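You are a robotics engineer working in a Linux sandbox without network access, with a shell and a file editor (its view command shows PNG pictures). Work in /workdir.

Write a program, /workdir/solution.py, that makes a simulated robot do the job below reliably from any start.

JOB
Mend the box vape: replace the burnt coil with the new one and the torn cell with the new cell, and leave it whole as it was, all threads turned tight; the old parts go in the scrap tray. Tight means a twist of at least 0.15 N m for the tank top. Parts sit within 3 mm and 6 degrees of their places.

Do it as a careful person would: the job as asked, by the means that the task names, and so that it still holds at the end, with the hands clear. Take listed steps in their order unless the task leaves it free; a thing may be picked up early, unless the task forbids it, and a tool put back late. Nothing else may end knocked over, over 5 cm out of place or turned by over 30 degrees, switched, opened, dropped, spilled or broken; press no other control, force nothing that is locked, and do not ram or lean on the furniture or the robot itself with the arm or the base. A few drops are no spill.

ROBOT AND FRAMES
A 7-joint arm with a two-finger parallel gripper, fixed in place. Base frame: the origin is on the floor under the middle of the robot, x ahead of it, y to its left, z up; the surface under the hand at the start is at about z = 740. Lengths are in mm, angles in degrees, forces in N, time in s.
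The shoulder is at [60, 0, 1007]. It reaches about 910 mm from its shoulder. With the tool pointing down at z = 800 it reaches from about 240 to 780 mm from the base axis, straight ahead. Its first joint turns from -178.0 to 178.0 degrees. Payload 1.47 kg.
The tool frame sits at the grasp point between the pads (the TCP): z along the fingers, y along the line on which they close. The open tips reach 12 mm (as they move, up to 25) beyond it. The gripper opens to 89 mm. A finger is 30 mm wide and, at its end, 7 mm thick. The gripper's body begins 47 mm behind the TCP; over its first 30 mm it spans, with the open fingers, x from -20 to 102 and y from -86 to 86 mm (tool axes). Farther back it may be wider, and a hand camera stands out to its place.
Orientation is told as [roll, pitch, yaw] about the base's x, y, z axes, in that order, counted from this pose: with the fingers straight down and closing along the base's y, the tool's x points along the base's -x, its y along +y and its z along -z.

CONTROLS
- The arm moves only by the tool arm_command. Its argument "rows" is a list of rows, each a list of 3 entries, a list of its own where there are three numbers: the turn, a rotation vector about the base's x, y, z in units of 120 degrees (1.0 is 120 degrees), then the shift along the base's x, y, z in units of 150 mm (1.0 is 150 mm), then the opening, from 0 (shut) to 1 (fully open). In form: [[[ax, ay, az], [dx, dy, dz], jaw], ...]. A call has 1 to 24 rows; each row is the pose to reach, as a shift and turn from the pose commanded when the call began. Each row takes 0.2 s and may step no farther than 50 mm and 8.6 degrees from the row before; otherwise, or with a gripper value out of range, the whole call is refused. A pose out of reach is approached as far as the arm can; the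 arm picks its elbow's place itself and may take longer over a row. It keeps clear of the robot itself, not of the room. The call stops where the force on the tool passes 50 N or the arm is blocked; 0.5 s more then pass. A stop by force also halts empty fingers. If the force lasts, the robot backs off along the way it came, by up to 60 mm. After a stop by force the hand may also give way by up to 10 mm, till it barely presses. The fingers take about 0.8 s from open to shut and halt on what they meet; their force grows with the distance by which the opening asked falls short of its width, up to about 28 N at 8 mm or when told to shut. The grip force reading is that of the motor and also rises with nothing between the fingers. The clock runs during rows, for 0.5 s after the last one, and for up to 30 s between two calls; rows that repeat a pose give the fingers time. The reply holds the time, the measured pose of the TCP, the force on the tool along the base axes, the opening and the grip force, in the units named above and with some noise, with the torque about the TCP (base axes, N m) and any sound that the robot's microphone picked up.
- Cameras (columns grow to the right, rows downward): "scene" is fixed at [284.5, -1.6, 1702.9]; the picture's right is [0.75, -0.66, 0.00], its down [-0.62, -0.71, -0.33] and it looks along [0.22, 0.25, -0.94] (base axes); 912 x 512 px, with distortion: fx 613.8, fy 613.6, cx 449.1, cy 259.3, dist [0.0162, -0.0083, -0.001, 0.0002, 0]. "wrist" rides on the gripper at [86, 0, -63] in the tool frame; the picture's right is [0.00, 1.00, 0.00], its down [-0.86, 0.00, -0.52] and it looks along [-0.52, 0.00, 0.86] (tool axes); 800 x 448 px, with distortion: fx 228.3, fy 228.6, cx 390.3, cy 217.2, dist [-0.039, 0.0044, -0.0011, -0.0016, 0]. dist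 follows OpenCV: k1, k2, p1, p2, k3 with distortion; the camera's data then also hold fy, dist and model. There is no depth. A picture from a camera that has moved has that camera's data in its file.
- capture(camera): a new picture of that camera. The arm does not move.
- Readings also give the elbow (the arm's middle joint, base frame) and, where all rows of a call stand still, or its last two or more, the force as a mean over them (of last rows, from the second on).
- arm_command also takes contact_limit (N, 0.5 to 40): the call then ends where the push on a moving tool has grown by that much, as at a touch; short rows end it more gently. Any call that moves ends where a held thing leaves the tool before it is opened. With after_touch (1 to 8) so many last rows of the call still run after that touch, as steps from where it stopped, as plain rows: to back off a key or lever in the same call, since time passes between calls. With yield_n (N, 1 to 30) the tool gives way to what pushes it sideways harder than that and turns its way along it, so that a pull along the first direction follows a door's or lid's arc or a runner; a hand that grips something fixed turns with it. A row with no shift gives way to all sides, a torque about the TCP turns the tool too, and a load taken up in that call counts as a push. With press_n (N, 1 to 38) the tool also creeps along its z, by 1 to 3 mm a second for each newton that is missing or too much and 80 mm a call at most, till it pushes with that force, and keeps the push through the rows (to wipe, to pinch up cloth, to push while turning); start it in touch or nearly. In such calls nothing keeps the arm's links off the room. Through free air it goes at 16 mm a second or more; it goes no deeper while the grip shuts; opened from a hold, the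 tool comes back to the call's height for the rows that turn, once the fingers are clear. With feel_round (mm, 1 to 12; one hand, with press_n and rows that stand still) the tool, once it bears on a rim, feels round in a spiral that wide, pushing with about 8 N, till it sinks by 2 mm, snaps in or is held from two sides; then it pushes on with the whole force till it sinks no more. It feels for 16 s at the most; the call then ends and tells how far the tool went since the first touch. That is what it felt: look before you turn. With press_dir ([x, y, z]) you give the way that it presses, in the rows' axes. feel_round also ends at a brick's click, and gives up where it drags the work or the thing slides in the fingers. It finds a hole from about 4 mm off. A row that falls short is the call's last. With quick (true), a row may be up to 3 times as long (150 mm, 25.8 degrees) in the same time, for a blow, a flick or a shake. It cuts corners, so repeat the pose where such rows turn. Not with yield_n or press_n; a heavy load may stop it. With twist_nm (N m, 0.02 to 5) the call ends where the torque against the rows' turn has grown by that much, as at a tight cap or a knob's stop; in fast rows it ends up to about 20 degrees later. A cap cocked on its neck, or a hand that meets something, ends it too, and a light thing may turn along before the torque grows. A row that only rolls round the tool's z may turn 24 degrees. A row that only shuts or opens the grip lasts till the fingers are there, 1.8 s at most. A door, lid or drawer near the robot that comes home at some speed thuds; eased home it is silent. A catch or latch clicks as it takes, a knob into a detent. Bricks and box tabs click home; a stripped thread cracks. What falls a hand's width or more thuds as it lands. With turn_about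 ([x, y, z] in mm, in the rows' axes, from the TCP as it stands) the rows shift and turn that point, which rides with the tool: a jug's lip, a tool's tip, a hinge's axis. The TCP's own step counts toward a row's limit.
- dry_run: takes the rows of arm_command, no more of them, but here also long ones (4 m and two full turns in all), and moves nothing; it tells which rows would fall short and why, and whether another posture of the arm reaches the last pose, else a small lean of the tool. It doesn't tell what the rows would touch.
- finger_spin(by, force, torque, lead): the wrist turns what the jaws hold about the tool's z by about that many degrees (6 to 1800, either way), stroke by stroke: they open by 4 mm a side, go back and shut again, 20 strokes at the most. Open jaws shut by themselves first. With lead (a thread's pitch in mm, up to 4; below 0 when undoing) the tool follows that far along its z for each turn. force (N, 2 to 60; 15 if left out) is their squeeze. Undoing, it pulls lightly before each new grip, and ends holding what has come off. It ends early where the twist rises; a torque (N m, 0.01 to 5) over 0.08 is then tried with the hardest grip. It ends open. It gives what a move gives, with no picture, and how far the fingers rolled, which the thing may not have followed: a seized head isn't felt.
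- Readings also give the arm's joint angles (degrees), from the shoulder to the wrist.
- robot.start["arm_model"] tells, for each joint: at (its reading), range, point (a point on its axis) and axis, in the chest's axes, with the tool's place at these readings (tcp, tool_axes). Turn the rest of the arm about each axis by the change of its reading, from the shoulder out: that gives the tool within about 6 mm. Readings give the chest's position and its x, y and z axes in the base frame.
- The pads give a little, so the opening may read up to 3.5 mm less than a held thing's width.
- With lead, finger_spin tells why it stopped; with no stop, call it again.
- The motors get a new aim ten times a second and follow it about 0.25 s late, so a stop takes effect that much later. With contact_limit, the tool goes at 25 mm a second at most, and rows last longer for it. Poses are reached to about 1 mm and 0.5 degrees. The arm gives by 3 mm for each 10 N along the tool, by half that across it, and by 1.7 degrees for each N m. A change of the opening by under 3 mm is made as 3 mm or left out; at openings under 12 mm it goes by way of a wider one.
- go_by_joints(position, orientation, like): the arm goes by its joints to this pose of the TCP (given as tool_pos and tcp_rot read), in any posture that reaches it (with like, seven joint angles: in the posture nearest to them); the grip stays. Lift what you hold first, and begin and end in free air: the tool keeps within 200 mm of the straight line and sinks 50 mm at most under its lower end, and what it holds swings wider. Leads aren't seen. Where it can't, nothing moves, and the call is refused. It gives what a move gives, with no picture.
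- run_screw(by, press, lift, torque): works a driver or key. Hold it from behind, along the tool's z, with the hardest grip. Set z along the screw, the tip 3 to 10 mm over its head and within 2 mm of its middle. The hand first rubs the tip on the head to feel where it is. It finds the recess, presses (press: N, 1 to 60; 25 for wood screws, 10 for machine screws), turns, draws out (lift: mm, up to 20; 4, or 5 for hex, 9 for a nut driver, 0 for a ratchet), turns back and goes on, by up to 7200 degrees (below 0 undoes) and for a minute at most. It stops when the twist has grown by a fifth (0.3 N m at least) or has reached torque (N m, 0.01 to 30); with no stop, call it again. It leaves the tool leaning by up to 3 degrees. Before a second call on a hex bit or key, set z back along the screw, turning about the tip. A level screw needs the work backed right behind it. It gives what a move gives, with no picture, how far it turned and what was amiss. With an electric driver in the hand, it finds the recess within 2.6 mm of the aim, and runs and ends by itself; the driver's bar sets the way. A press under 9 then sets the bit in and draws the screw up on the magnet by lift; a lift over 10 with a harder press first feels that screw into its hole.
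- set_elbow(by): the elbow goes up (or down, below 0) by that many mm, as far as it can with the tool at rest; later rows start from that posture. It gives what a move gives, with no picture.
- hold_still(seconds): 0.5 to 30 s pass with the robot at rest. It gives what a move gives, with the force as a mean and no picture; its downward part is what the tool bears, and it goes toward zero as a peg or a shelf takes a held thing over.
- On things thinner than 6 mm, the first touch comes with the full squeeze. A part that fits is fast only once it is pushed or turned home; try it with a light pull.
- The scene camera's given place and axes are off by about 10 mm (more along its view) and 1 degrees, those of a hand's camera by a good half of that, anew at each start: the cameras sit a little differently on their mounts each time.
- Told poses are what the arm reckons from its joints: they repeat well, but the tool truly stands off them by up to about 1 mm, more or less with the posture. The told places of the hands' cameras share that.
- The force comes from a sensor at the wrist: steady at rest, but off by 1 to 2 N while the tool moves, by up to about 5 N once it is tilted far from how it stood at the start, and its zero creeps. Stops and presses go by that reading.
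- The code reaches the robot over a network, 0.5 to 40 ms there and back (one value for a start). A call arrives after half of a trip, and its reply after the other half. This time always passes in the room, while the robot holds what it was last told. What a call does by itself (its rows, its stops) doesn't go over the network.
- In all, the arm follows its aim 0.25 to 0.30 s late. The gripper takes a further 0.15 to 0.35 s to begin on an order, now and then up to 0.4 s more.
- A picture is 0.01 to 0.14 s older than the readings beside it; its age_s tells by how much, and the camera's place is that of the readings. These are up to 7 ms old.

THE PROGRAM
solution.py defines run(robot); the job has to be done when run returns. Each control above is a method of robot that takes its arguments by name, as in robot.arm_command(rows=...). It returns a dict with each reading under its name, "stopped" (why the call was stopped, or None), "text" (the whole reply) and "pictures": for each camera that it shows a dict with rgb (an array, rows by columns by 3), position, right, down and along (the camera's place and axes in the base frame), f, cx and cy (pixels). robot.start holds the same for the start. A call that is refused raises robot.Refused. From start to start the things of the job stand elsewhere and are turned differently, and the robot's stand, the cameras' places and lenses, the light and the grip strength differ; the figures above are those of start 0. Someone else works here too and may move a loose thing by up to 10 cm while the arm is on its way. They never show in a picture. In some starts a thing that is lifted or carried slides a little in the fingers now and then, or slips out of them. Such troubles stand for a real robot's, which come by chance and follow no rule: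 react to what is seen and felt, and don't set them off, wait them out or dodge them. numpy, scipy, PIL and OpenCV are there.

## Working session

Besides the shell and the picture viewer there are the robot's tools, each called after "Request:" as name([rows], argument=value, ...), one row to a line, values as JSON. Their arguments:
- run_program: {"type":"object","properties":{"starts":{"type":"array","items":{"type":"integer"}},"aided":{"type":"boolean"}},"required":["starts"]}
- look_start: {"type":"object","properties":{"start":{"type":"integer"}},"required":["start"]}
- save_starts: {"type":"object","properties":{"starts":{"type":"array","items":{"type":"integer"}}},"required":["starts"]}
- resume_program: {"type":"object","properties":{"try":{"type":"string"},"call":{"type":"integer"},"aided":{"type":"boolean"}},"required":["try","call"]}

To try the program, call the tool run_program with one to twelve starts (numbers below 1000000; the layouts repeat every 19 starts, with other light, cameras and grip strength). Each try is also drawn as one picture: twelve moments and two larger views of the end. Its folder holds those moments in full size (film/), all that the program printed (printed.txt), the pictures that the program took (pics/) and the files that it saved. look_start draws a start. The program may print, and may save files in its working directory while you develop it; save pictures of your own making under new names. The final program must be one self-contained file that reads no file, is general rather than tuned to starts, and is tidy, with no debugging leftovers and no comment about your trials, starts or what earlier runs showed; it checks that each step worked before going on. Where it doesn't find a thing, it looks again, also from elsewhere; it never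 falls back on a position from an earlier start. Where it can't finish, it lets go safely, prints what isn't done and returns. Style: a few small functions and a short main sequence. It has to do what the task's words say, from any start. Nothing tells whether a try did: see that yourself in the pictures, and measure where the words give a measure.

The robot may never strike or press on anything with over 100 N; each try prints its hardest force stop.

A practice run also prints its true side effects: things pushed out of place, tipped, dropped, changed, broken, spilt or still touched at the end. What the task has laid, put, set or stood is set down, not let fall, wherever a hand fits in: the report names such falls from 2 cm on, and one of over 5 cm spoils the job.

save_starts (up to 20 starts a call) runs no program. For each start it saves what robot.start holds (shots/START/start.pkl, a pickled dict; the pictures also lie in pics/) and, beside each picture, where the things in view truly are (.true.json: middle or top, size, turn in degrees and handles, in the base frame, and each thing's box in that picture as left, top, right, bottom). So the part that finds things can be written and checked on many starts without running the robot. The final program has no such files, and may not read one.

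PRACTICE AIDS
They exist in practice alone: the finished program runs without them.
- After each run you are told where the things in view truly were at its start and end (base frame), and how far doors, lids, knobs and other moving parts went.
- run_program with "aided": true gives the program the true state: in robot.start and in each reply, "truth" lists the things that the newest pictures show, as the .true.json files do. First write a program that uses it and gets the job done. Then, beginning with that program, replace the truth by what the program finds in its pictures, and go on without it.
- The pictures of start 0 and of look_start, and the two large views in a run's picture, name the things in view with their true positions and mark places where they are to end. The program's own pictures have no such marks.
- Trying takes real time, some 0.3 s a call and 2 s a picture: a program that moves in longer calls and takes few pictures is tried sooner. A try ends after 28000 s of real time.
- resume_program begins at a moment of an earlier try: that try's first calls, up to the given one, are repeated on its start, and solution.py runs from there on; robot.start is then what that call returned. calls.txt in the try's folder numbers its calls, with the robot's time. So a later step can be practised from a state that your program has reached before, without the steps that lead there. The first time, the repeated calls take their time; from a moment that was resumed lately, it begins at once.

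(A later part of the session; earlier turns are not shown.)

Request:
run_program(starts=[21,23,25,28,31,34], aided=true)

```text
start 21: the program ran to its end; ended at 439 s after 260 calls; force stops 0; side effects: none; picture: runs/030_start21/film.png
truly, at the start (base frame, mm): new coil middle [617.0, 287.0, 752.0], turned -41.0 degrees; tank glass middle [570.0, 193.0, 845.0], turned -90.0 degrees; new cell middle [701.0, 387.0, 772.0], turned 18.0 degrees; tank top middle [570.0, 193.0, 853.0], turned -90.0 degrees; drip tip middle [570.0, 193.0, 878.0], turned -90.0 degrees; cell cap middle [570.0, 157.0, 831.0], turned -90.0 degrees; scrap top [560.0, -15.0, 744.0], turned -90.0 degrees; scrap tray middle [560.0, -15.0, 750.0], turned -90.0 degrees; box vape middle [570.0, 175.0, 790.0], turned -90.0 degrees; thumb nut middle [490.0, -190.0, 747.0], turned -90.0 degrees; thumb nut middle [550.0, -190.0, 747.0], turned -90.0 degrees; thumb nut middle [610.0, -190.0, 747.0], turned -90.0 degrees
truly, at the end (base frame, mm): new coil middle [617.0, 287.0, 752.0], turned -41.0 degrees; tank glass middle [570.0, 193.0, 845.0], turned -89.0 degrees; new cell middle [701.0, 387.0, 772.0], turned 18.0 degrees; tank top middle [316.0, 163.0, 754.0], turned 125.0 degrees; drip tip middle [296.0, 150.0, 759.0], turned 125.0 degrees; cell cap middle [570.0, 157.0, 831.0], turned -89.0 degrees; burnt coil middle [570.0, 193.0, 837.0], turned -89.0 degrees; scrap top [560.0, -15.0, 744.0], turned -90.0 degrees; box vape middle [570.0, 175.0, 790.0], turned -89.0 degrees; spares holder middle [540.0, 345.0, 753.0], turned -90.0 degrees; scrap tray middle [560.0, -15.0, 750.0], turned -90.0 degrees; thumb nut middle [490.0, -190.0, 747.0], turned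 -90.0 degrees
Stopped: the tank top could not be brought to its place. Not done: unscrew the tank top; lift off the glass; scrap the burnt coil; fit the new coil; fit the glass; fit the tank top; turn it tight; pull off the cell cap; scrap the torn cell; fit the new cell; fit the cell cap; press it home; check that the burnt coil is in the tray; check that the torn cell is in the tray

start 23: the program ran to its end; ended at 170 s after 101 calls; force stops 0; side effects: none; picture: runs/030_start23/film.png
truly, at the start (base frame, mm): new coil middle [519.0, 346.0, 752.0], turned 59.0 degrees; tank glass middle [620.0, 143.0, 845.0], turned -90.0 degrees; new cell middle [507.0, 274.0, 772.0], turned -113.0 degrees; tank top middle [620.0, 143.0, 853.0], turned -90.0 degrees; drip tip middle [620.0, 143.0, 878.0], turned -90.0 degrees; cell cap middle [620.0, 107.0, 831.0], turned -90.0 degrees; scrap top [610.0, -65.0, 744.0], turned -90.0 degrees
truly, at the end (base frame, mm): new coil middle [519.0, 346.0, 752.0], turned 59.0 degrees; tank glass middle [620.0, 142.0, 845.0], turned -89.0 degrees; new cell middle [507.0, 274.0, 772.0], turned -113.0 degrees; tank top middle [511.0, 35.0, 760.0], turned 177.0 degrees; drip tip middle [511.0, 35.0, 785.0], turned 177.0 degrees; cell cap middle [620.0, 106.0, 831.0], turned -89.0 degrees; burnt coil middle [620.0, 142.0, 837.0], turned -89.0 degrees; scrap top [610.0, -65.0, 744.0], turned -90.0 degrees; box vape middle [620.0, 124.0, 790.0], turned -89.0 degrees; scrap tray middle [610.0, -65.0, 750.0], turned -90.0 degrees; vape leaflet middle [832.0, 61.0, 873.0], turned -107.0 degrees; spares holder middle [590.0, 295.0, 753.0], turned -90.0 degrees; thumb nut middle [600.0, -240.0, 747.0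], turned -90.0 degrees; thumb nut middle [540.0, -240.0, 747.0], turned -90.0 degrees; bearing bar middle [585.0, -310.0, 747.0], turned -90.0 degrees
Stopped: the arm did not get where it was sent. Not done: lift off the glass; scrap the burnt coil; fit the new coil; fit the glass; fit the tank top; turn it tight; pull off the cell cap; scrap the torn cell; fit the new cell; fit the cell cap; press it home; check that the burnt coil is in the tray; check that the torn cell is in the tray

start 25: the program ran to its end; ended at 356 s after 220 calls; force stops 0; side effects: vp coil old was dropped, not set down; picture: runs/030_start25/film.png
truly, at the start (base frame, mm): new coil middle [455.0, 169.0, 752.0], turned -2.0 degrees; tank glass middle [570.0, 93.0, 845.0], turned -90.0 degrees; new cell middle [523.0, -12.0, 772.0], turned 88.0 degrees; tank top middle [570.0, 93.0, 853.0], turned -90.0 degrees; drip tip middle [570.0, 93.0, 878.0], turned -90.0 degrees; cell cap middle [570.0, 57.0, 831.0], turned -90.0 degrees; scrap top [560.0, -115.0, 744.0], turned -90.0 degrees; scrap tray middle [560.0, -115.0, 750.0], turned -90.0 degrees; box vape middle [570.0, 75.0, 790.0], turned -90.0 degrees; thumb nut middle [490.0, -290.0, 747.0], turned -90.0 degrees; thumb nut middle [550.0, -290.0, 747.0], turned -90.0 degrees
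truly, at the end (base frame, mm): 
Stopped: on something. Not done: scrap the burnt coil; fit the new coil; fit the glass; fit the tank top; turn it tight; pull off the cell cap; scrap the torn cell; fit the new cell; fit the cell cap; press it home; check that the burnt coil is in the tray; check that the torn cell is in the tray

start 28: the program ran to its end; ended at 154 s after 97 calls; force stops 0; side effects: none; picture: runs/030_start28/film.png
truly, at the start (base frame, mm): new coil middle [433.0, 336.0, 746.0], turned -100.0 degrees; tank glass middle [620.0, 293.0, 845.0], turned -90.0 degrees; new cell middle [643.0, 353.0, 772.0], turned 132.0 degrees; tank top middle [620.0, 293.0, 853.0], turned -90.0 degrees; drip tip middle [620.0, 293.0, 878.0], turned -90.0 degrees; cell cap middle [620.0, 257.0, 831.0], turned -90.0 degrees; scrap top [610.0, 85.0, 744.0], turned -90.0 degrees; spares holder middle [471.0, 325.0, 753.0], turned -100.0 degrees; box vape middle [620.0, 275.0, 790.0], turned -90.0 degrees; scrap tray middle [610.0, 85.0, 750.0], turned -90.0 degrees
truly, at the end (base frame, mm): new coil middle [433.0, 336.0, 746.0], turned -100.0 degrees; tank glass middle [620.0, 293.0, 845.0], turned -89.0 degrees; new cell middle [643.0, 353.0, 772.0], turned 132.0 degrees; tank top middle [453.0, 219.0, 754.0], turned -13.0 degrees; drip tip middle [448.0, 243.0, 759.0], turned -13.0 degrees; cell cap middle [620.0, 257.0, 831.0], turned -89.0 degrees; burnt coil middle [620.0, 293.0, 837.0], turned -89.0 degrees; scrap top [610.0, 85.0, 744.0], turned -90.0 degrees; spares holder middle [471.0, 325.0, 753.0], turned -100.0 degrees; box vape middle [620.0, 275.0, 790.0], turned -89.0 degrees; scrap tray middle [610.0,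 85.0, 750.0], turned -90.0 degrees; thumb nut middle [540.0, -90.0, 747.0], turned -90.0 degrees; thumb nut middle [600.0, -90.0, 747.0], turned -90.0 degrees; thumb nut middle [660.0, -90.0, 747.0], turned -90.0 degrees; vape leaflet middle [847.0, 237.0, 873.0], turned -83.0 degrees; bearing bar middle [585.0, -160.0, 747.0], turned -90.0 degrees
Stopped: the arm did not get where it was sent. Not done: unscrew the tank top; lift off the glass; scrap the burnt coil; fit the new coil; fit the glass; fit the tank top; turn it tight; pull off the cell cap; scrap the torn cell; fit the new cell; fit the cell cap; press it home; check that the burnt coil is in the tray; check that the torn cell is in the tray

start 31: the program ran to its end; ended at 256 s after 159 calls; force stops 0; side effects: none; picture: runs/030_start31/film.png
truly, at the start (base frame, mm): new coil middle [648.0, 353.0, 752.0], turned -109.0 degrees; tank glass middle [570.0, 93.0, 845.0], turned -90.0 degrees; new cell middle [426.0, 110.0, 772.0], turned -131.0 degrees; tank top middle [570.0, 93.0, 853.0], turned -90.0 degrees; drip tip middle [570.0, 93.0, 878.0], turned -90.0 degrees; cell cap middle [570.0, 57.0, 831.0], turned -90.0 degrees; scrap top [560.0, -115.0, 744.0], turned -90.0 degrees; spares holder middle [540.0, 245.0, 753.0], turned -90.0 degrees
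truly, at the end (base frame, mm): tank glass middle [455.0, 47.0, 755.0], turned -105.0 degrees; new cell middle [426.0, 110.0, 772.0], turned -131.0 degrees; tank top middle [458.0, -38.0, 753.0], turned 6.0 degrees; drip tip middle [460.0, -62.0, 758.0], turned 6.0 degrees; cell cap middle [570.0, 57.0, 831.0], turned -89.0 degrees; burnt coil middle [570.0, 93.0, 837.0], turned -89.0 degrees; spares holder middle [540.0, 245.0, 753.0], turned -90.0 degrees; box vape middle [570.0, 75.0, 790.0], turned -89.0 degrees; vape leaflet middle [793.0, 21.0, 873.0], turned -96.0 degrees; scrap tray middle [560.0, -115.0, 750.0], turned -90.0 degrees
Stopped: the arm did not get where it was sent. Not done: lift off the glass; scrap the burnt coil; fit the new coil; fit the glass; fit the tank top; turn it tight; pull off the cell cap; scrap the torn cell; fit the new cell; fit the cell cap; press it home; check that the burnt coil is in the tray; check that the torn cell is in the tray

start 34: the program ran to its end; ended at 137 s after 89 calls; force stops 0; side effects: none; picture: runs/030_start34/film.png
truly, at the start (base frame, mm): new coil middle [514.0, 380.0, 752.0], turned -148.0 degrees; tank glass middle [620.0, 193.0, 845.0], turned -90.0 degrees; new cell middle [597.0, 434.0, 772.0], turned -14.0 degrees; tank top middle [620.0, 193.0, 853.0], turned -90.0 degrees; drip tip middle [620.0, 193.0, 878.0], turned -90.0 degrees; cell cap middle [620.0, 157.0, 831.0], turned -90.0 degrees; scrap top [610.0, -15.0, 744.0], turned -90.0 degrees; thumb nut middle [540.0, -190.0, 747.0], turned -90.0 degrees; thumb nut middle [600.0, -190.0, 747.0], turned -90.0 degrees; bearing bar middle [585.0, -260.0, 747.0], turned -90.0 degrees; thumb nut middle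 [660.0, -190.0, 747.0], turned -90.0 degrees; scrap tray middle [610.0, -15.0, 750.0], turned -90.0 degrees; bearing bar middle [585.0, -315.0, 747.0], turned -90.0 degrees; side frame middle [585.0, -375.0, 775.0], turned -90.0 degrees
truly, at the end (base frame, mm): new coil middle [514.0, 380.0, 752.0], turned -148.0 degrees; tank glass middle [621.0, 193.0, 845.0], turned -90.0 degrees; new cell middle [597.0, 434.0, 772.0], turned -14.0 degrees; tank top middle [551.0, 197.0, 754.0], turned 2.0 degrees; drip tip middle [564.0, 218.0, 759.0], turned 2.0 degrees; cell cap middle [620.0, 157.0, 831.0], turned -90.0 degrees; burnt coil middle [620.0, 193.0, 837.0], turned -90.0 degrees; scrap top [610.0, -15.0, 744.0], turned -90.0 degrees; box vape middle [620.0, 175.0, 790.0], turned -90.0 degrees; spares holder middle [590.0, 345.0, 753.0], turned -90.0 degrees; scrap tray middle [610.0, -15.0, 750.0], turned -90.0 degrees; vape leaflet middle [832.0, 148.0, 873.0], turned -79.0 degrees; thumb nut middle [540.0, -190.0, 747.0], turned -90.0 degrees; thumb nut middle [600.0, -190.0, 747.0], turned -90.0 degrees; thumb nut middle [660.0, -190.0, 747.0], turned -90.0 degrees; thumb nut middle [720.0, -190.0, 747.0], turned -90.0 degrees
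Stopped: the arm did not get where it was sent. Not done: unscrew the tank top; lift off the glass; scrap the burnt coil; fit the new coil; fit the glass; fit the tank top; turn it tight; pull off the cell cap; scrap the torn cell; fit the new cell; fit the cell cap; press it home; check that the burnt coil is in the tray; check that the torn cell is in the tray
```

```bash
cd /workdir; for r in runs/030*; do echo == $r; grep "DROP\|TRUTH\|SHORT\|STOP\|Error\|LOST" $r/log.txt | sed "s/'size.*'yaw'/yaw/; s/'box.*//; s/  */ /g" | cut -c1-200 | head -24; done
```

```text
== runs/030_start21
#61 t=101.3 v12 DROP ('tank top', 'put') [502. 188. 850. 0. 0. 344.]
#75 t=121.0 v17 TRUTH {'name': 'tank top', 'centre': [460.0, 170.0, 754.0], yaw: 36.0, 'tilt': 78, 'foot_top_z': [733.0, 774.0]}
#94 t=149.7 v23 TRUTH {'name': 'tank top', 'centre': [462.0, 170.0, 754.0], yaw: 13.0, 'tilt': 78, 'foot_top_z': [732.0, 775.0]}
#114 t=183.2 v29 TRUTH {'name': 'tank top', 'centre': [462.0, 170.0, 753.0], yaw: 12.0, 'tilt': 78, 'foot_top_z': [732.0, 775.0]}
#134 t=217.1 v35 TRUTH {'name': 'tank top', 'centre': [462.0, 170.0, 753.0], yaw: 12.0, 'tilt': 78, 'foot_top_z': [732.0, 775.0]}
#154 t=250.6 v41 TRUTH {'name': 'tank top', 'centre': [462.0, 170.0, 753.0], yaw: 12.0, 'tilt': 78, 'foot_top_z': [732.0, 775.0]}
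#174 t=284.4 v47 TRUTH {'name': 'tank top', 'centre': [462.0, 170.0, 753.0], yaw: 12.0, 'tilt': 78, 'foot_top_z': [732.0, 775.0]}
#195 t=319.1 v53 TRUTH {'name': 'tank top', 'centre': [462.0, 170.0, 753.0], yaw: 12.0, 'tilt': 78, 'foot_top_z': [732.0, 775.0]}
#210 t=354.0 v55 DROP ('tank top', 'look_round') [488. 268. 930. 0. 0. 126.]
#234 t=389.3 v65 TRUTH {'name': 'tank top', 'centre': [319.0, 159.0, 754.0], yaw: 126.0, 'tilt': 78, 'foot_top_z': [730.0, 777.0]}
#255 t=426.9 v71 TRUTH {'name': 'tank top', 'centre': [316.0, 163.0, 754.0], yaw: 125.0, 'tilt': 78, 'foot_top_z': [734.0, 773.0]}
== runs/030_start23
#60 t=96.9 v12 DROP ('tank top', 'put') [559. 141. 849. -0. -0. 338.]
#84 t=130.0 v22 TRUTH {'name': 'tank top', 'centre': [526.0, 116.0, 754.0], yaw: -38.0, 'tilt': 78, 'foot_top_z': [728.0, 779.0]}
#100 t=168.9 v23 SHORT time: 168.9 | tool_pos: [577.0, 76.7, 905.3] | tcp_rot: [0.2, 21.8, -58.9] | ft_force: [0.7, 0.6, -0.6] | moment: [-0.02, 0.09, 0.05] | grip_width: 43.5 | grip_force: 0.1 | join
#101 t=169.9 v23 SHORT time: 169.9 | tool_pos: [575.4, 77.2, 914.4] | tcp_rot: [0.3, 21.8, -58.9] | ft_force: [0.8, 0.3, -0.5] | moment: [0.0, 0.12, 0.05] | grip_width: 43.5 | grip_force: 0.1 | joint 
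== runs/030_start25
#60 t=93.5 v12 DROP ('tank top', 'put') [487. 90. 831. 0. -0. 332.]
#84 t=125.8 v22 TRUTH {'name': 'tank top', 'centre': [482.0, 69.0, 754.0], yaw: 15.0, 'tilt': 78, 'foot_top_z': [733.0, 774.0]}
#104 t=160.5 v28 TRUTH {'name': 'tank top', 'centre': [482.0, 69.0, 754.0], yaw: 15.0, 'tilt': 78, 'foot_top_z': [733.0, 774.0]}
#138 t=228.9 v34 DROP ('tank glass', 'put') [498. 80. 846. 0. 0. 64.]
#162 t=261.3 v44 TRUTH {'name': 'tank glass', 'centre': [502.0, 3.0, 755.0], yaw: 157.0, 'tilt': 180, 'foot_top_z': [740.0, 770.0]}
#195 t=320.2 v50 DROP ('burnt coil', 'put') [560. -30. 847. 0. -0. 102.]
#219 t=354.6 v60 TRUTH {'name': 'burnt coil', 'centre': [569.0, 93.0, 837.0], yaw: -89.0, 'tilt': 0, 'foot_top_z': [825.0, 849.0]}
== runs/030_start28
#60 t=96.8 v12 DROP ('tank top', 'put') [537. 230. 832. 0. -0. 344.]
#75 t=116.7 v17 TRUTH {'name': 'tank top', 'centre': [521.0, 198.0, 754.0], yaw: -15.0, 'tilt': 78, 'foot_top_z': [730.0, 777.0]}
#88 t=141.9 v18 STOP stopped in row 15: the held thing left the tool; the commanded pose is now the measured one [451.8, 187.3, 916.6] [-0.3, 0.0, 0.3]
#88 t=141.9 v18 LOST tank top [452.0, 219.0, 754.0] tilt 78 tcp [451.8 187.3 916.6]
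#96 t=153.1 v21 SHORT time: 153.1 | tool_pos: [461.9, 196.5, 929.8] | tcp_rot: [-0.1, -0.1, 159.8] | ft_force: [-0.1, 0.0, 0.4] | moment: [-0.01, -0.01, 0.01] | grip_width: 88.9 | grip_force: 0.1 | jo
== runs/030_start31
#60 t=96.0 v12 DROP ('tank top', 'put') [501. 67. 850. 0. 0. 330.]
#74 t=114.8 v17 TRUTH {'name': 'tank top', 'centre': [484.0, 63.0, 760.0], yaw: 23.0, 'tilt': 0, 'foot_top_z': [740.0, 780.0]}
#108 t=176.8 v23 DROP ('tank glass', 'put') [498. 102. 846. -0. -0. 299.]
#133 t=210.8 v33 TRUTH {'name': 'tank glass', 'centre': [463.0, 95.0, 755.0], yaw: 106.0, 'tilt': 90, 'foot_top_z': [737.0, 774.0]}
#144 t=235.2 v34 STOP stopped in row 9: the arm was blocked (hand on something outside); the commanded pose is now the measured one [440.9, 188.0, 772.8] [-0.1, 0.2, -0.9]
#148 t=242.1 v35 DROP ('tank glass', 'look_round') [434. 202. 930. 0. 0. 90.]
#158 t=255.7 v38 SHORT time: 255.7 | tool_pos: [488.9, 205.2, 929.9] | tcp_rot: [0.3, 0.2, -113.4] | ft_force: [-0.1, 0.4, -0.5] | moment: [-0.06, 0.0, -0.01] | grip_width: 88.7 | grip_force: 0.0 | jo
== runs/030_start34
#60 t=91.3 v12 DROP ('tank top', 'put') [552. 181. 849. -0. 0. 342.]
#84 t=123.0 v22 TRUTH {'name': 'tank top', 'centre': [551.0, 197.0, 754.0], yaw: 2.0, 'tilt': 78, 'foot_top_z': [731.0, 776.0]}
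```

```bash
cd /workdir/dev && cat p1_vision.py
```

```text
"""Mend the box vape: a new coil and a new cell go in, the old ones go to the scrap tray.

Lengths are in mm, angles in degrees, forces in N and torques in N m, in the base frame.
"""
from collections import namedtuple

import cv2
import numpy as np
from scipy import interpolate, ndimage, optimize
from scipy.spatial.transform import Rotation

TABLE = 740.0
UP = np.array([0.0, 0.0, 1.0])


class Trouble(Exception):
    """A step did not work."""


# ---------------------------------------------------------------------------- geometry

def heading(angle):
    angle = np.radians(angle)
    return np.stack([np.cos(angle), np.sin(angle), 0 * angle], -1)


def bearing(vector):
    return np.degrees(np.arctan2(vector[..., 1], vector[..., 0]))


def unit(vector):
    return vector / (np.linalg.norm(vector, axis=-1, keepdims=True) + 1e-9)


def at(place, z):
    return np.array([place[0], place[1], z], float)


def apart(a, b):
    """Distance seen from above."""
    return np.hypot(a[..., 0] - b[..., 0], a[..., 1] - b[..., 1])


def about_z(angle):
    return Rotation.from_euler("z", angle, degrees=True).as_matrix()


def block(*spans, step):
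    """Points that fill a box, given its span along each axis."""
    axes = [np.linspace(low, high, int(np.ceil((high - low) / step)) + 1) for low, high in spans]
    return np.stack(np.meshgrid(*axes, indexing="ij"), -1).reshape(-1, len(spans))


def climb(score, start, spread, samples=48, rounds=10):
    """The parameters near start with the best score, by a search that narrows round by round."""
    random = np.random.default_rng(0)
    best, spread = np.array(start, float), np.diag(spread)
    for _ in range(rounds):
        steps = random.normal(size=(samples // 2, len(best)))
        steps = np.vstack([steps, -steps])
        good = steps[np.argsort(-score(best + steps @ spread.T))[:samples // 6]]
        best = best + spread @ good.mean(0)
        spread = spread @ np.linalg.cholesky(0.7 * good.T @ good / len(good) + 0.15 * np.eye(len(best)))
    return best


# ---------------------------------------------------------------------------- pictures

# Lightness, red-green and yellow-blue as logarithms relative to the table, and the spread of each.
PAINTS = {
    "table": ((-0.2, 0.0, 0.0), (0.7, 0.05, 0.045)),
    "shade": ((-0.3, 0.0, -0.01), (0.6, 0.08, 0.07)),
    "clear": ((-0.2, -0.01, 0.0), (0.4, 0.06, 0.06)),
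    "white": ((0.35, 0.04, 0.09), (0.45, 0.07, 0.06)),
    "steel": ((-0.6, -0.02, -0.02), (0.8, 0.12, 0.12)),
    "black": ((-2.1, 0.0, 0.0), (0.6, 0.17, 0.17)),
    "burnt": ((-1.9, 0.45, 0.7), (0.5, 0.35, 0.7)),
    "red": ((-1.1, 0.65, 0.3), (0.7, 0.4, 0.3)),
    "pink": ((-0.35, 0.8, 0.2), (0.5, 0.25, 0.3)),
    "green": ((-0.8, -0.8, 0.42), (0.6, 0.3, 0.25)),
    "blue": ((-0.7, -0.7, -0.95), (0.7, 0.35, 0.4)),
    "yellow": ((-0.2, 0.3, 1.45), (0.7, 0.2, 0.45)),
    "wood": ((-0.35, 0.4, 0.65), (0.6, 0.15, 0.2)),
}


def blur(image, sigma):
    return cv2.GaussianBlur(image, (0, 0), sigma)


def likeness(tone, paint):
    """How much like a paint, or each like its own, the tones are, from 0 to 1."""
    middle, spread = np.float32([PAINTS[name] for name in np.atleast_1d(paint)]).swapaxes(0, 1)
    return np.exp(-0.5 * (((tone - middle) / spread) ** 2).sum(-1))


def look_up(image, pixels, outside=0):
    pixels = np.float32(pixels)
    count = pixels.size // 2
    rows = np.resize(pixels, (count // 1000 + 1, 1000, 2))
    values = cv2.remap(image, rows, None, cv2.INTER_LINEAR, borderValue=(outside,) * 3)
    return values.reshape(-1, *image.shape[2:])[:count].reshape(pixels.shape[:-1] + image.shape[2:])


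class View:
    """A picture, with its edges, its tones and where it shows bare table."""

    def __init__(self, picture, mount=np.zeros(6)):
        self.lens = np.array([[picture["f"], 0, picture["cx"]], [0, picture["fy"], picture["cy"]], [0, 0, 1]])
        self.told_place = np.array(picture["position"], float)
        self.told_axes = np.array([picture["right"], picture["down"], picture["along"]], float)
        self.remount(mount)
        rgb = np.float32(cv2.undistort(picture["rgb"], self.lens, np.array(picture["dist"])))

        down, right = np.gradient(blur(rgb, 0.7), axis=(0, 1))
        across, along, both = (right ** 2).sum(2), (down ** 2).sum(2), (right * down).sum(2)
        strongest = cv2.dilate(across + along, np.ones((3, 3))) + 4 * np.median(across + along) + 1
        self.edges = np.dstack([along - across, -2 * both]) / np.float32(strongest)[..., None]
        self.soft_edges = 2 * blur(self.edges, 2)

        tone = np.log(rgb + 8) @ np.float32([[1 / 3, 1, 0.5], [1 / 3, -1, 0.5], [1 / 3, 0, -1]])
        light, smooth = tone[..., 0], blur(tone, 1.5)
        calm = blur(np.abs(blur(light, 0.8) - blur(light, 2.5)), 1.5) < 0.012
        greys = smooth[calm & (light > 3.8) & (np.abs(smooth[..., 1:]).max(2) < 0.35)]
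        table = np.median(greys[greys[:, 2] <= np.percentile(greys[:, 2], 55)], 0)
        self.tone = tone - table
        self.background = np.max([likeness(self.tone, paint) for paint in ("shade", "yellow", "wood", "blue")], 0)
        self.bare = np.float32(calm & (likeness(smooth - table, "table") > 0.4))

    def remount(self, mount):
        """Correct the camera's told pose by a shift and a turn in its own axes."""
        self.place = self.told_place + mount[:3] @ self.told_axes
        self.axes = Rotation.from_rotvec(mount[3:], degrees=True).as_matrix().T @ self.told_axes

    def pixels(self, points):
        rays = np.float32(points - self.place) @ np.float32(self.lens @ self.axes).T
        return rays[..., :2] / np.maximum(rays[..., 2:], 1)

    def frames(self, points):
        return (abs(2 * self.pixels(points) / self.bare.shape[::-1] - 1) < 0.97).all(-1)

    def shows(self, points, paint):
        return likeness(look_up(self.tone, self.pixels(points), outside=9), paint)

    def shows_table(self, points):
        return look_up(self.bare, self.pixels(points)) > 0.5

    def follows(self, points, tangents, soft=False):
        """How well the picture's edges run along the tangents, from -1 to 1."""
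        pixels = self.pixels(points)
        u, v = np.moveaxis(self.pixels(points + tangents) - pixels, -1, 0)
        edges = look_up(self.soft_edges if soft else self.edges, pixels)
        return (edges[..., 0] * (u * u - v * v) + edges[..., 1] * 2 * u * v) / (u * u + v * v + 1e-6)


# ---------------------------------------------------------------------------- the parts

def circle(radius, z, count):
    """Points on a level circle, each with its tangent."""
    angles = np.arange(count) * 360 / count
    return np.stack([radius * heading(angles) + z * UP, heading(angles + 90)], 1)


class Part:
    """A turned part. Heights count from its foot.

    profile and marks are (height, radius) of its corners and of its other rings; paints are
    (height, radius, paint); slopes are those of its axis at rest. bite is where the fingertips
    hold it. In the vape it stands at station along the stand, with its foot at seat; it is free
    once lifted by depth, and on a rim it stands more than slack too high.
    """

    def __init__(self, name, profile, marks, paints, bite, station, seat, depth, slack, slopes=(90, -90, 0)):
        self.name, self.bite, self.slopes = name, bite, slopes
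        self.station, self.seat, self.depth, self.slack = station, seat, depth, slack
        self.heights, self.radii = np.array(profile, float).T
        self.height, self.radius = self.heights[-1], self.radii.max()
        self.edges = self.wires(profile + marks, 0)
        self.halo = self.wires(profile, 4)[::2, 0]
        self.spots = np.vstack([circle(r, h - self.height / 2, 12)[:, 0] for h, r, _ in paints])
        self.paints = np.repeat([paint for _, _, paint in paints], 12)
        self.edges_seen = self.in_sight(self.edges[:, 0], -0.4, 2)
        self.halo_seen = self.in_sight(self.halo, 3, -70)
        self.spots_seen = self.in_sight(self.spots, 0.5, 1.5)

    def wires(self, rings, gap):
        """Points with tangents on the rings and the two flanks, a gap off the part. It is seen from +x."""
        middle, stretch = self.height / 2, 1 + 2 * gap / self.height
        edges = [circle(r + gap, (h - middle) * stretch, int(6 + 1.5 * r)) for h, r in rings]
        for h in np.arange(1, self.height, 2.5):
            radius = np.interp(h, self.heights, self.radii) + gap
            edges += [[[(0, side * radius, h - middle), UP]] for side in (-1, 1)]
        return np.concatenate(edges)

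    def in_sight(self, points, gap, start):
        """From each elevation in steps of 10: whose line of sight, from start on, stays a gap off the part."""
        sights = heading(np.arange(-90, 91, 10))[:, [0, 2, 1]]
        x, y, z = np.moveaxis(points[:, None] + sights[:, None, None] * np.arange(start, 70)[:, None], -1, 0)
        radii = np.interp(z + self.height / 2, self.heights, self.radii)
        return ~((np.hypot(x, y) < radii + gap) & (abs(z) < self.height / 2 + gap)).any(-1)

    def below(self, slope):
        """How far the part reaches below its middle."""
        slope = np.radians(slope)
        return (self.radii * np.cos(slope) - (self.heights - self.height / 2) * np.sin(slope)).max()

    def outline(self, pose):
        """Points along the part's axis, 4 mm apart."""
        return pose[:3] + block((-self.height / 2, self.height / 2), step=4) * axis_of(pose)

    def evidence(self, view, poses, soft):
        """How well one view shows the part's edges, its paints, and background all round it, at each pose."""
        sights, axes = unit(view.place - poses[:, :3]), axis_of(poses)
        sides = unit(np.cross(axes, sights))
        middles, frames = poses[:, None, :3], np.stack([np.cross(sides, axes), sides, axes], 1)
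        row = np.round(np.degrees(np.arcsin((sights * axes).sum(1))) / 10).astype(int) + 9
        some = slice(None, None, 3 if soft else 1)
        terms = [(view.follows(middles + self.edges[some, 0] @ frames, self.edges[some, 1] @ frames, soft), self.edges_seen),
                 (view.shows(middles + self.spots[some] @ frames, self.paints[some]), self.spots_seen),
                 (look_up(view.background, view.pixels(middles + self.halo[some] @ frames)), self.halo_seen)]
        return [(values * seen[row, some]).sum(1).clip(0) / seen[row, some].sum(1).clip(1) for values, seen in terms]

    def match(self, views, poses, soft=False):
        """How well the views show the part at each pose (x, y, z of its middle, heading, slope)."""
        edges, paints, halo = np.swapaxes([self.evidence(view, poses, soft) for view in views], 0, 1)
        scores = np.sqrt(edges) * paints * halo
        # Some views have the part hidden, so only the better ones count.
        counted = np.maximum(np.ceil(0.6 * sum(view.frames(poses[:, :3]) for view in views)), min(len(views), 2))
        return (np.sort(scores, 0)[::-1] * (np.arange(len(views))[:, None] < counted)).sum(0) / counted


def axis_of(pose):
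    """The direction from a part's foot to its top."""
    slope = np.radians(pose[..., 4:])
    return heading(pose[..., 3]) * np.cos(slope) + UP * np.sin(slope)


COIL = dict(profile=[(0, 6.3), (22, 6.5), (24, 4)], marks=[(5, 6.5), (11.5, 6.5), (19, 6.5)],
            bite=10.5, station=-18, seat=825, depth=8, slack=2.5)
CELL = dict(profile=[(0, 9), (65, 9)], marks=[(65, 6.8), (65, 3.7)], bite=51.5, station=18, seat=771, depth=49, slack=6)
OLD_COIL = Part("burnt coil", paints=[(0, 3, "burnt"), (8, 6.5, "burnt"), (18, 6.5, "burnt"), (24, 3, "burnt")],
                slopes=(90, 0), **COIL)
NEW_COIL = Part("new coil", paints=[(0, 3, "steel"), (3, 6.5, "red"), (13.5, 6.5, "white"), (16.5, 6.5, "white"),
                                    (24, 2, "white")], **COIL)
OLD_CELL, NEW_CELL = (Part(name, paints=[(0, 4, wrap), (5, 9, wrap), (25, 9, wrap), (42, 9, wrap), (65, 5.3, "white")], **CELL)
                      for name, wrap in (("torn cell", "pink"), ("new cell", "green")))
TOP = Part("tank top", [(0, 9.3), (12, 9.3), (13, 6), (26.5, 6), (27, 15), (37, 15), (39.5, 13), (40, 8), (53.5, 6.4)],
           [(53.5, 2.8)], [(6, 9.3, "steel"), (32, 15, "steel"), (44, 7.5, "black"), (50, 7, "black")],
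           bite=28, station=-18, seat=835.5, depth=25, slack=2.5, slopes=(90, 0, 12))
GLASS = Part("tank glass", [(0, 15), (30, 15)], [(0, 12), (30, 12)], [(8, 15, "clear"), (22, 15, "clear")],
             bite=9, station=-18, seat=830, depth=19, slack=1.6, slopes=(90, 0))
CAP = Part("cell cap", [(0, 14), (18.5, 14), (21, 12.2)], [], [(4, 14, "black"), (15, 14, "black"), (21, 9, "black")],
           bite=4, station=18, seat=821, depth=15, slack=5)


def refine(views, part, pose):
    """The pose near the given one that fits the views best, and its score."""
    spread = [2.5, 2.5, 0, 0 if abs(pose[4]) == 90 else 12, 0]
    for soft, scale in ((True, 1), (False, 0.3)):
        pose = climb(lambda poses: part.match(views, poses, soft), pose, np.multiply(spread, scale))
    return pose, part.match(views, pose[None])[0]


def search(views, part, places):
    """The best pose of the part, standing, upside down or lying, at any of the places, and its score."""
    if not len(places):
        return None, 0
    rests = [(angle, slope) for slope in part.slopes for angle in range(0, 360, 360 if abs(slope) == 90 else 30)]
    poses = np.array([np.hstack([places + UP * part.below(slope), np.tile([angle, slope], (len(places), 1))])
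                      for angle, slope in rests])
    scores = np.array([part.match(views, row, soft=True) for row in poses])
    found = []
    for _ in range(8):
        pose = poses[np.unravel_index(scores.argmax(), scores.shape)]
        found.append(refine(views, part, pose))
        alike = axis_of(poses[:, 0]) @ axis_of(pose) > 0.8
        scores[alike[:, None] & (apart(places, pose) < 20)] = -1
    return max(found, key=lambda result: result[1])


# ---------------------------------------------------------------------------- the vape in its stand

STAND_BOXES = [(46.1, 27.1, TABLE, 768.8), (67.9, 12, TABLE, 743.2), (35.7, 14.9, 768.8, 818.7)]
VAPE_ROUNDS = [(18, 13.9, 820, 838.4), (18, 12.2, 838, 841.3), (-18, 15.1, 820, 869.9), (-18, 7.9, 868, 872.5),
               (-18, 6.3, 872, 886.6), (-18, 2.8, 885, 886.6)]


def vape_edges(eye):
    """The edges of the stand and the whole vape that can be seen from a point, in the stand's axes."""
    edges = [circle(r, top, int(6 + 1.7 * r)) + [[x, 0, 0], [0, 0, 0]] for x, r, _, top in VAPE_ROUNDS]
    for length, width, z in [(a, b, top) for a, b, _, top in STAND_BOXES] + [(*STAND_BOXES[0][:2], TABLE)]:
        for side in (-1, 1):
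            edges += [[[(x, side * width, z), (1, 0, 0)] for x in np.arange(3 - length, length - 2, 3.5)],
                      [[(side * length, y, z), (0, 1, 0)] for y in np.arange(3 - width, width - 2, 3.5)]]
    edges = np.concatenate(edges)
    x, y, z = (edges[:, :1] + unit(eye - edges[:, :1]) * np.arange(1.5, 150, 1.5)[:, None]).T
    solids = [((abs(x) < a - 0.3) & (abs(y) < b - 0.3), low, top) for a, b, low, top in STAND_BOXES]
    solids += [(np.hypot(x - middle, y) < r - 0.3, low, top) for middle, r, low, top in VAPE_ROUNDS]
    return edges[~np.any([inside & (z > low) & (z < top - 0.3) for inside, low, top in solids], axis=(0, 1))]


def sight_stand(view, around, reach):
    """Roughly where one view shows the blue stand on bare table, or None."""
    size = int(reach / 2) + 1
    grid = block((-reach, reach), (-reach, reach), (765, 765), step=4).reshape(size, size, 3) + at(around, 0)
    blue, bare = view.shows(grid, "blue") > 0.3, view.shows_table(grid)
    amount = np.minimum(cv2.blur(np.float32(blue), (25, 25)), 0.2)
    score = amount * cv2.blur(np.float32(bare), (45, 45)) * (abs(apart(grid, 0 * UP) - 560) < 280)
    if score.max() < 0.02:
        return None
    return grid[blue & (apart(grid, grid.reshape(-1, 3)[score.argmax()]) < 90)].mean(0)


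def fit_vape(views, around):
    """The vape's x, y and heading (tank to cell), the camera's mount, and the score of that fit."""
    grid = block((-100, 100), (-100, 100), (0, 0), step=2) + at(around, 0)
    blue = grid[sum(view.shows(grid + 755 * UP, "blue") > 0.1 for view in views) >= 2]
    if len(blue) < 50:
        return None, None, 0
    middle = blue.mean(0)
    along = np.linalg.svd(blue - middle, full_matrices=False)[2][0]
    red = sum(view.shows(grid + 810 * UP, "red") for view in views) * (apart(grid, middle) < 45)
    angle = bearing(-along * np.sign(red @ (grid - middle) @ along))
    wires = [vape_edges((view.place - middle) @ about_z(angle)) for view in views]
    start, spread = np.r_[middle[:2], angle, np.zeros(6)], np.array([4, 4, 3, 5, 5, 5, 0.5, 0.5, 0.5])

    def score(steps, soft):
        fit, total = start + steps * spread, 0
        for view, edges in zip(views, wires):
            view.remount(fit[3:])
            edges = edges @ about_z(fit[2]).T
            total += view.follows(edges[:, 0] + at(fit, 0), edges[:, 1], soft).mean()
        return total / len(views) - 5e-4 * (steps[3:] ** 2).sum()

    steps = climb(lambda tries: np.array([score(each, True) for each in tries]), np.zeros(9), np.ones(9), 240, 15)
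    for soft in (True, False):
        steps = optimize.fmin_bfgs(lambda each: -score(each, soft), steps, maxiter=60, disp=False, fprime=lambda each: np.array(
            [score(each - step, soft) - score(each + step, soft) for step in 0.03 * np.eye(9)]) / 0.06)
    fit = start + steps * spread
    return fit[:3], fit[3:], score(steps, False)


# ---------------------------------------------------------------------------- the map

SQUARE = 4  # edge of a square of the map
TRAY_FLOOR = 4  # over the table


def within(mask):
    """How far each square lies inside the mask."""
    return ndimage.distance_transform_edt(mask) * SQUARE


def largest(mask):
    labels, _ = ndimage.label(mask)
    return (labels == np.bincount(labels[mask], minlength=1).argmax()) & mask


class Map:
    """The table round a place, seen from above: where it is bare, the tray, and how high things stand."""

    def __init__(self, middle):
        self.grid = block((-500, 500), (-500, 500), (TABLE, TABLE), step=SQUARE).reshape(251, 251, 3) + at(middle, 0)
        self.heights, self.wide = np.zeros((251, 251)), np.zeros((251, 251), bool)
        self.seen_from, self.layers = np.full((251, 251), np.inf), np.zeros((4, 251, 251), bool)

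    def update(self, views, centre):
        """Take over what views from round a centre show, unless it is far off and was seen from closer."""
        def table(height):
            return np.any([view.shows_table(self.grid + height * UP) for view in views], 0)

        def share(height, *paints):
            return np.mean([np.any([view.shows(self.grid + height * UP, paint) > 0.15 for paint in paints], 0)
                            for view in views], 0)

        distance = apart(self.grid, centre)
        fresh = distance < np.maximum(self.seen_from, 200)
        self.seen_from[fresh] = distance[fresh]
        self.layers[:, fresh] = np.array([
            table(0), (share(TRAY_FLOOR, "yellow") > 0) & (share(20, "yellow") > 0) & ~table(20),
            share(5, "wood", "blue") >= 0.5, table(40) | (share(40, "yellow", "wood") > 0)])[:, fresh]
        bare, yellow, low, short = self.layers
        self.bare, yellow = largest(bare), largest(yellow & ~bare)
        self.tray, self.tray_floor = ndimage.binary_fill_holes(yellow), within(yellow) > 8
        low = self.tray | low
        self.floor = self.grid + UP * (TRAY_FLOOR + 0.5) * (cv2.blur(np.float32(low), (11, 11)) > 0.45)[..., None]
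        # What is wide and of no known colour may be a leaning leaflet.
        inside = within(~self.bare & ~low)
        self.wide = within(inside < 30) < 34
        self.heights = np.where(within(short | self.bare) < 9, 70, 30).clip(1.4 * inside, 270)
        self.heights[self.bare | self.tray_floor] = 0

    def read(self, layer, points):
        index = np.clip(np.round((points[..., :2] - self.grid[0, 0, :2]) / SQUARE).astype(int), 0, 250)
        return layer[index[..., 0], index[..., 1]]

    def covered(self, points, radius):
        """The squares within a radius of any of the points."""
        return np.any([apart(self.grid, point) < radius for point in points], 0)
```

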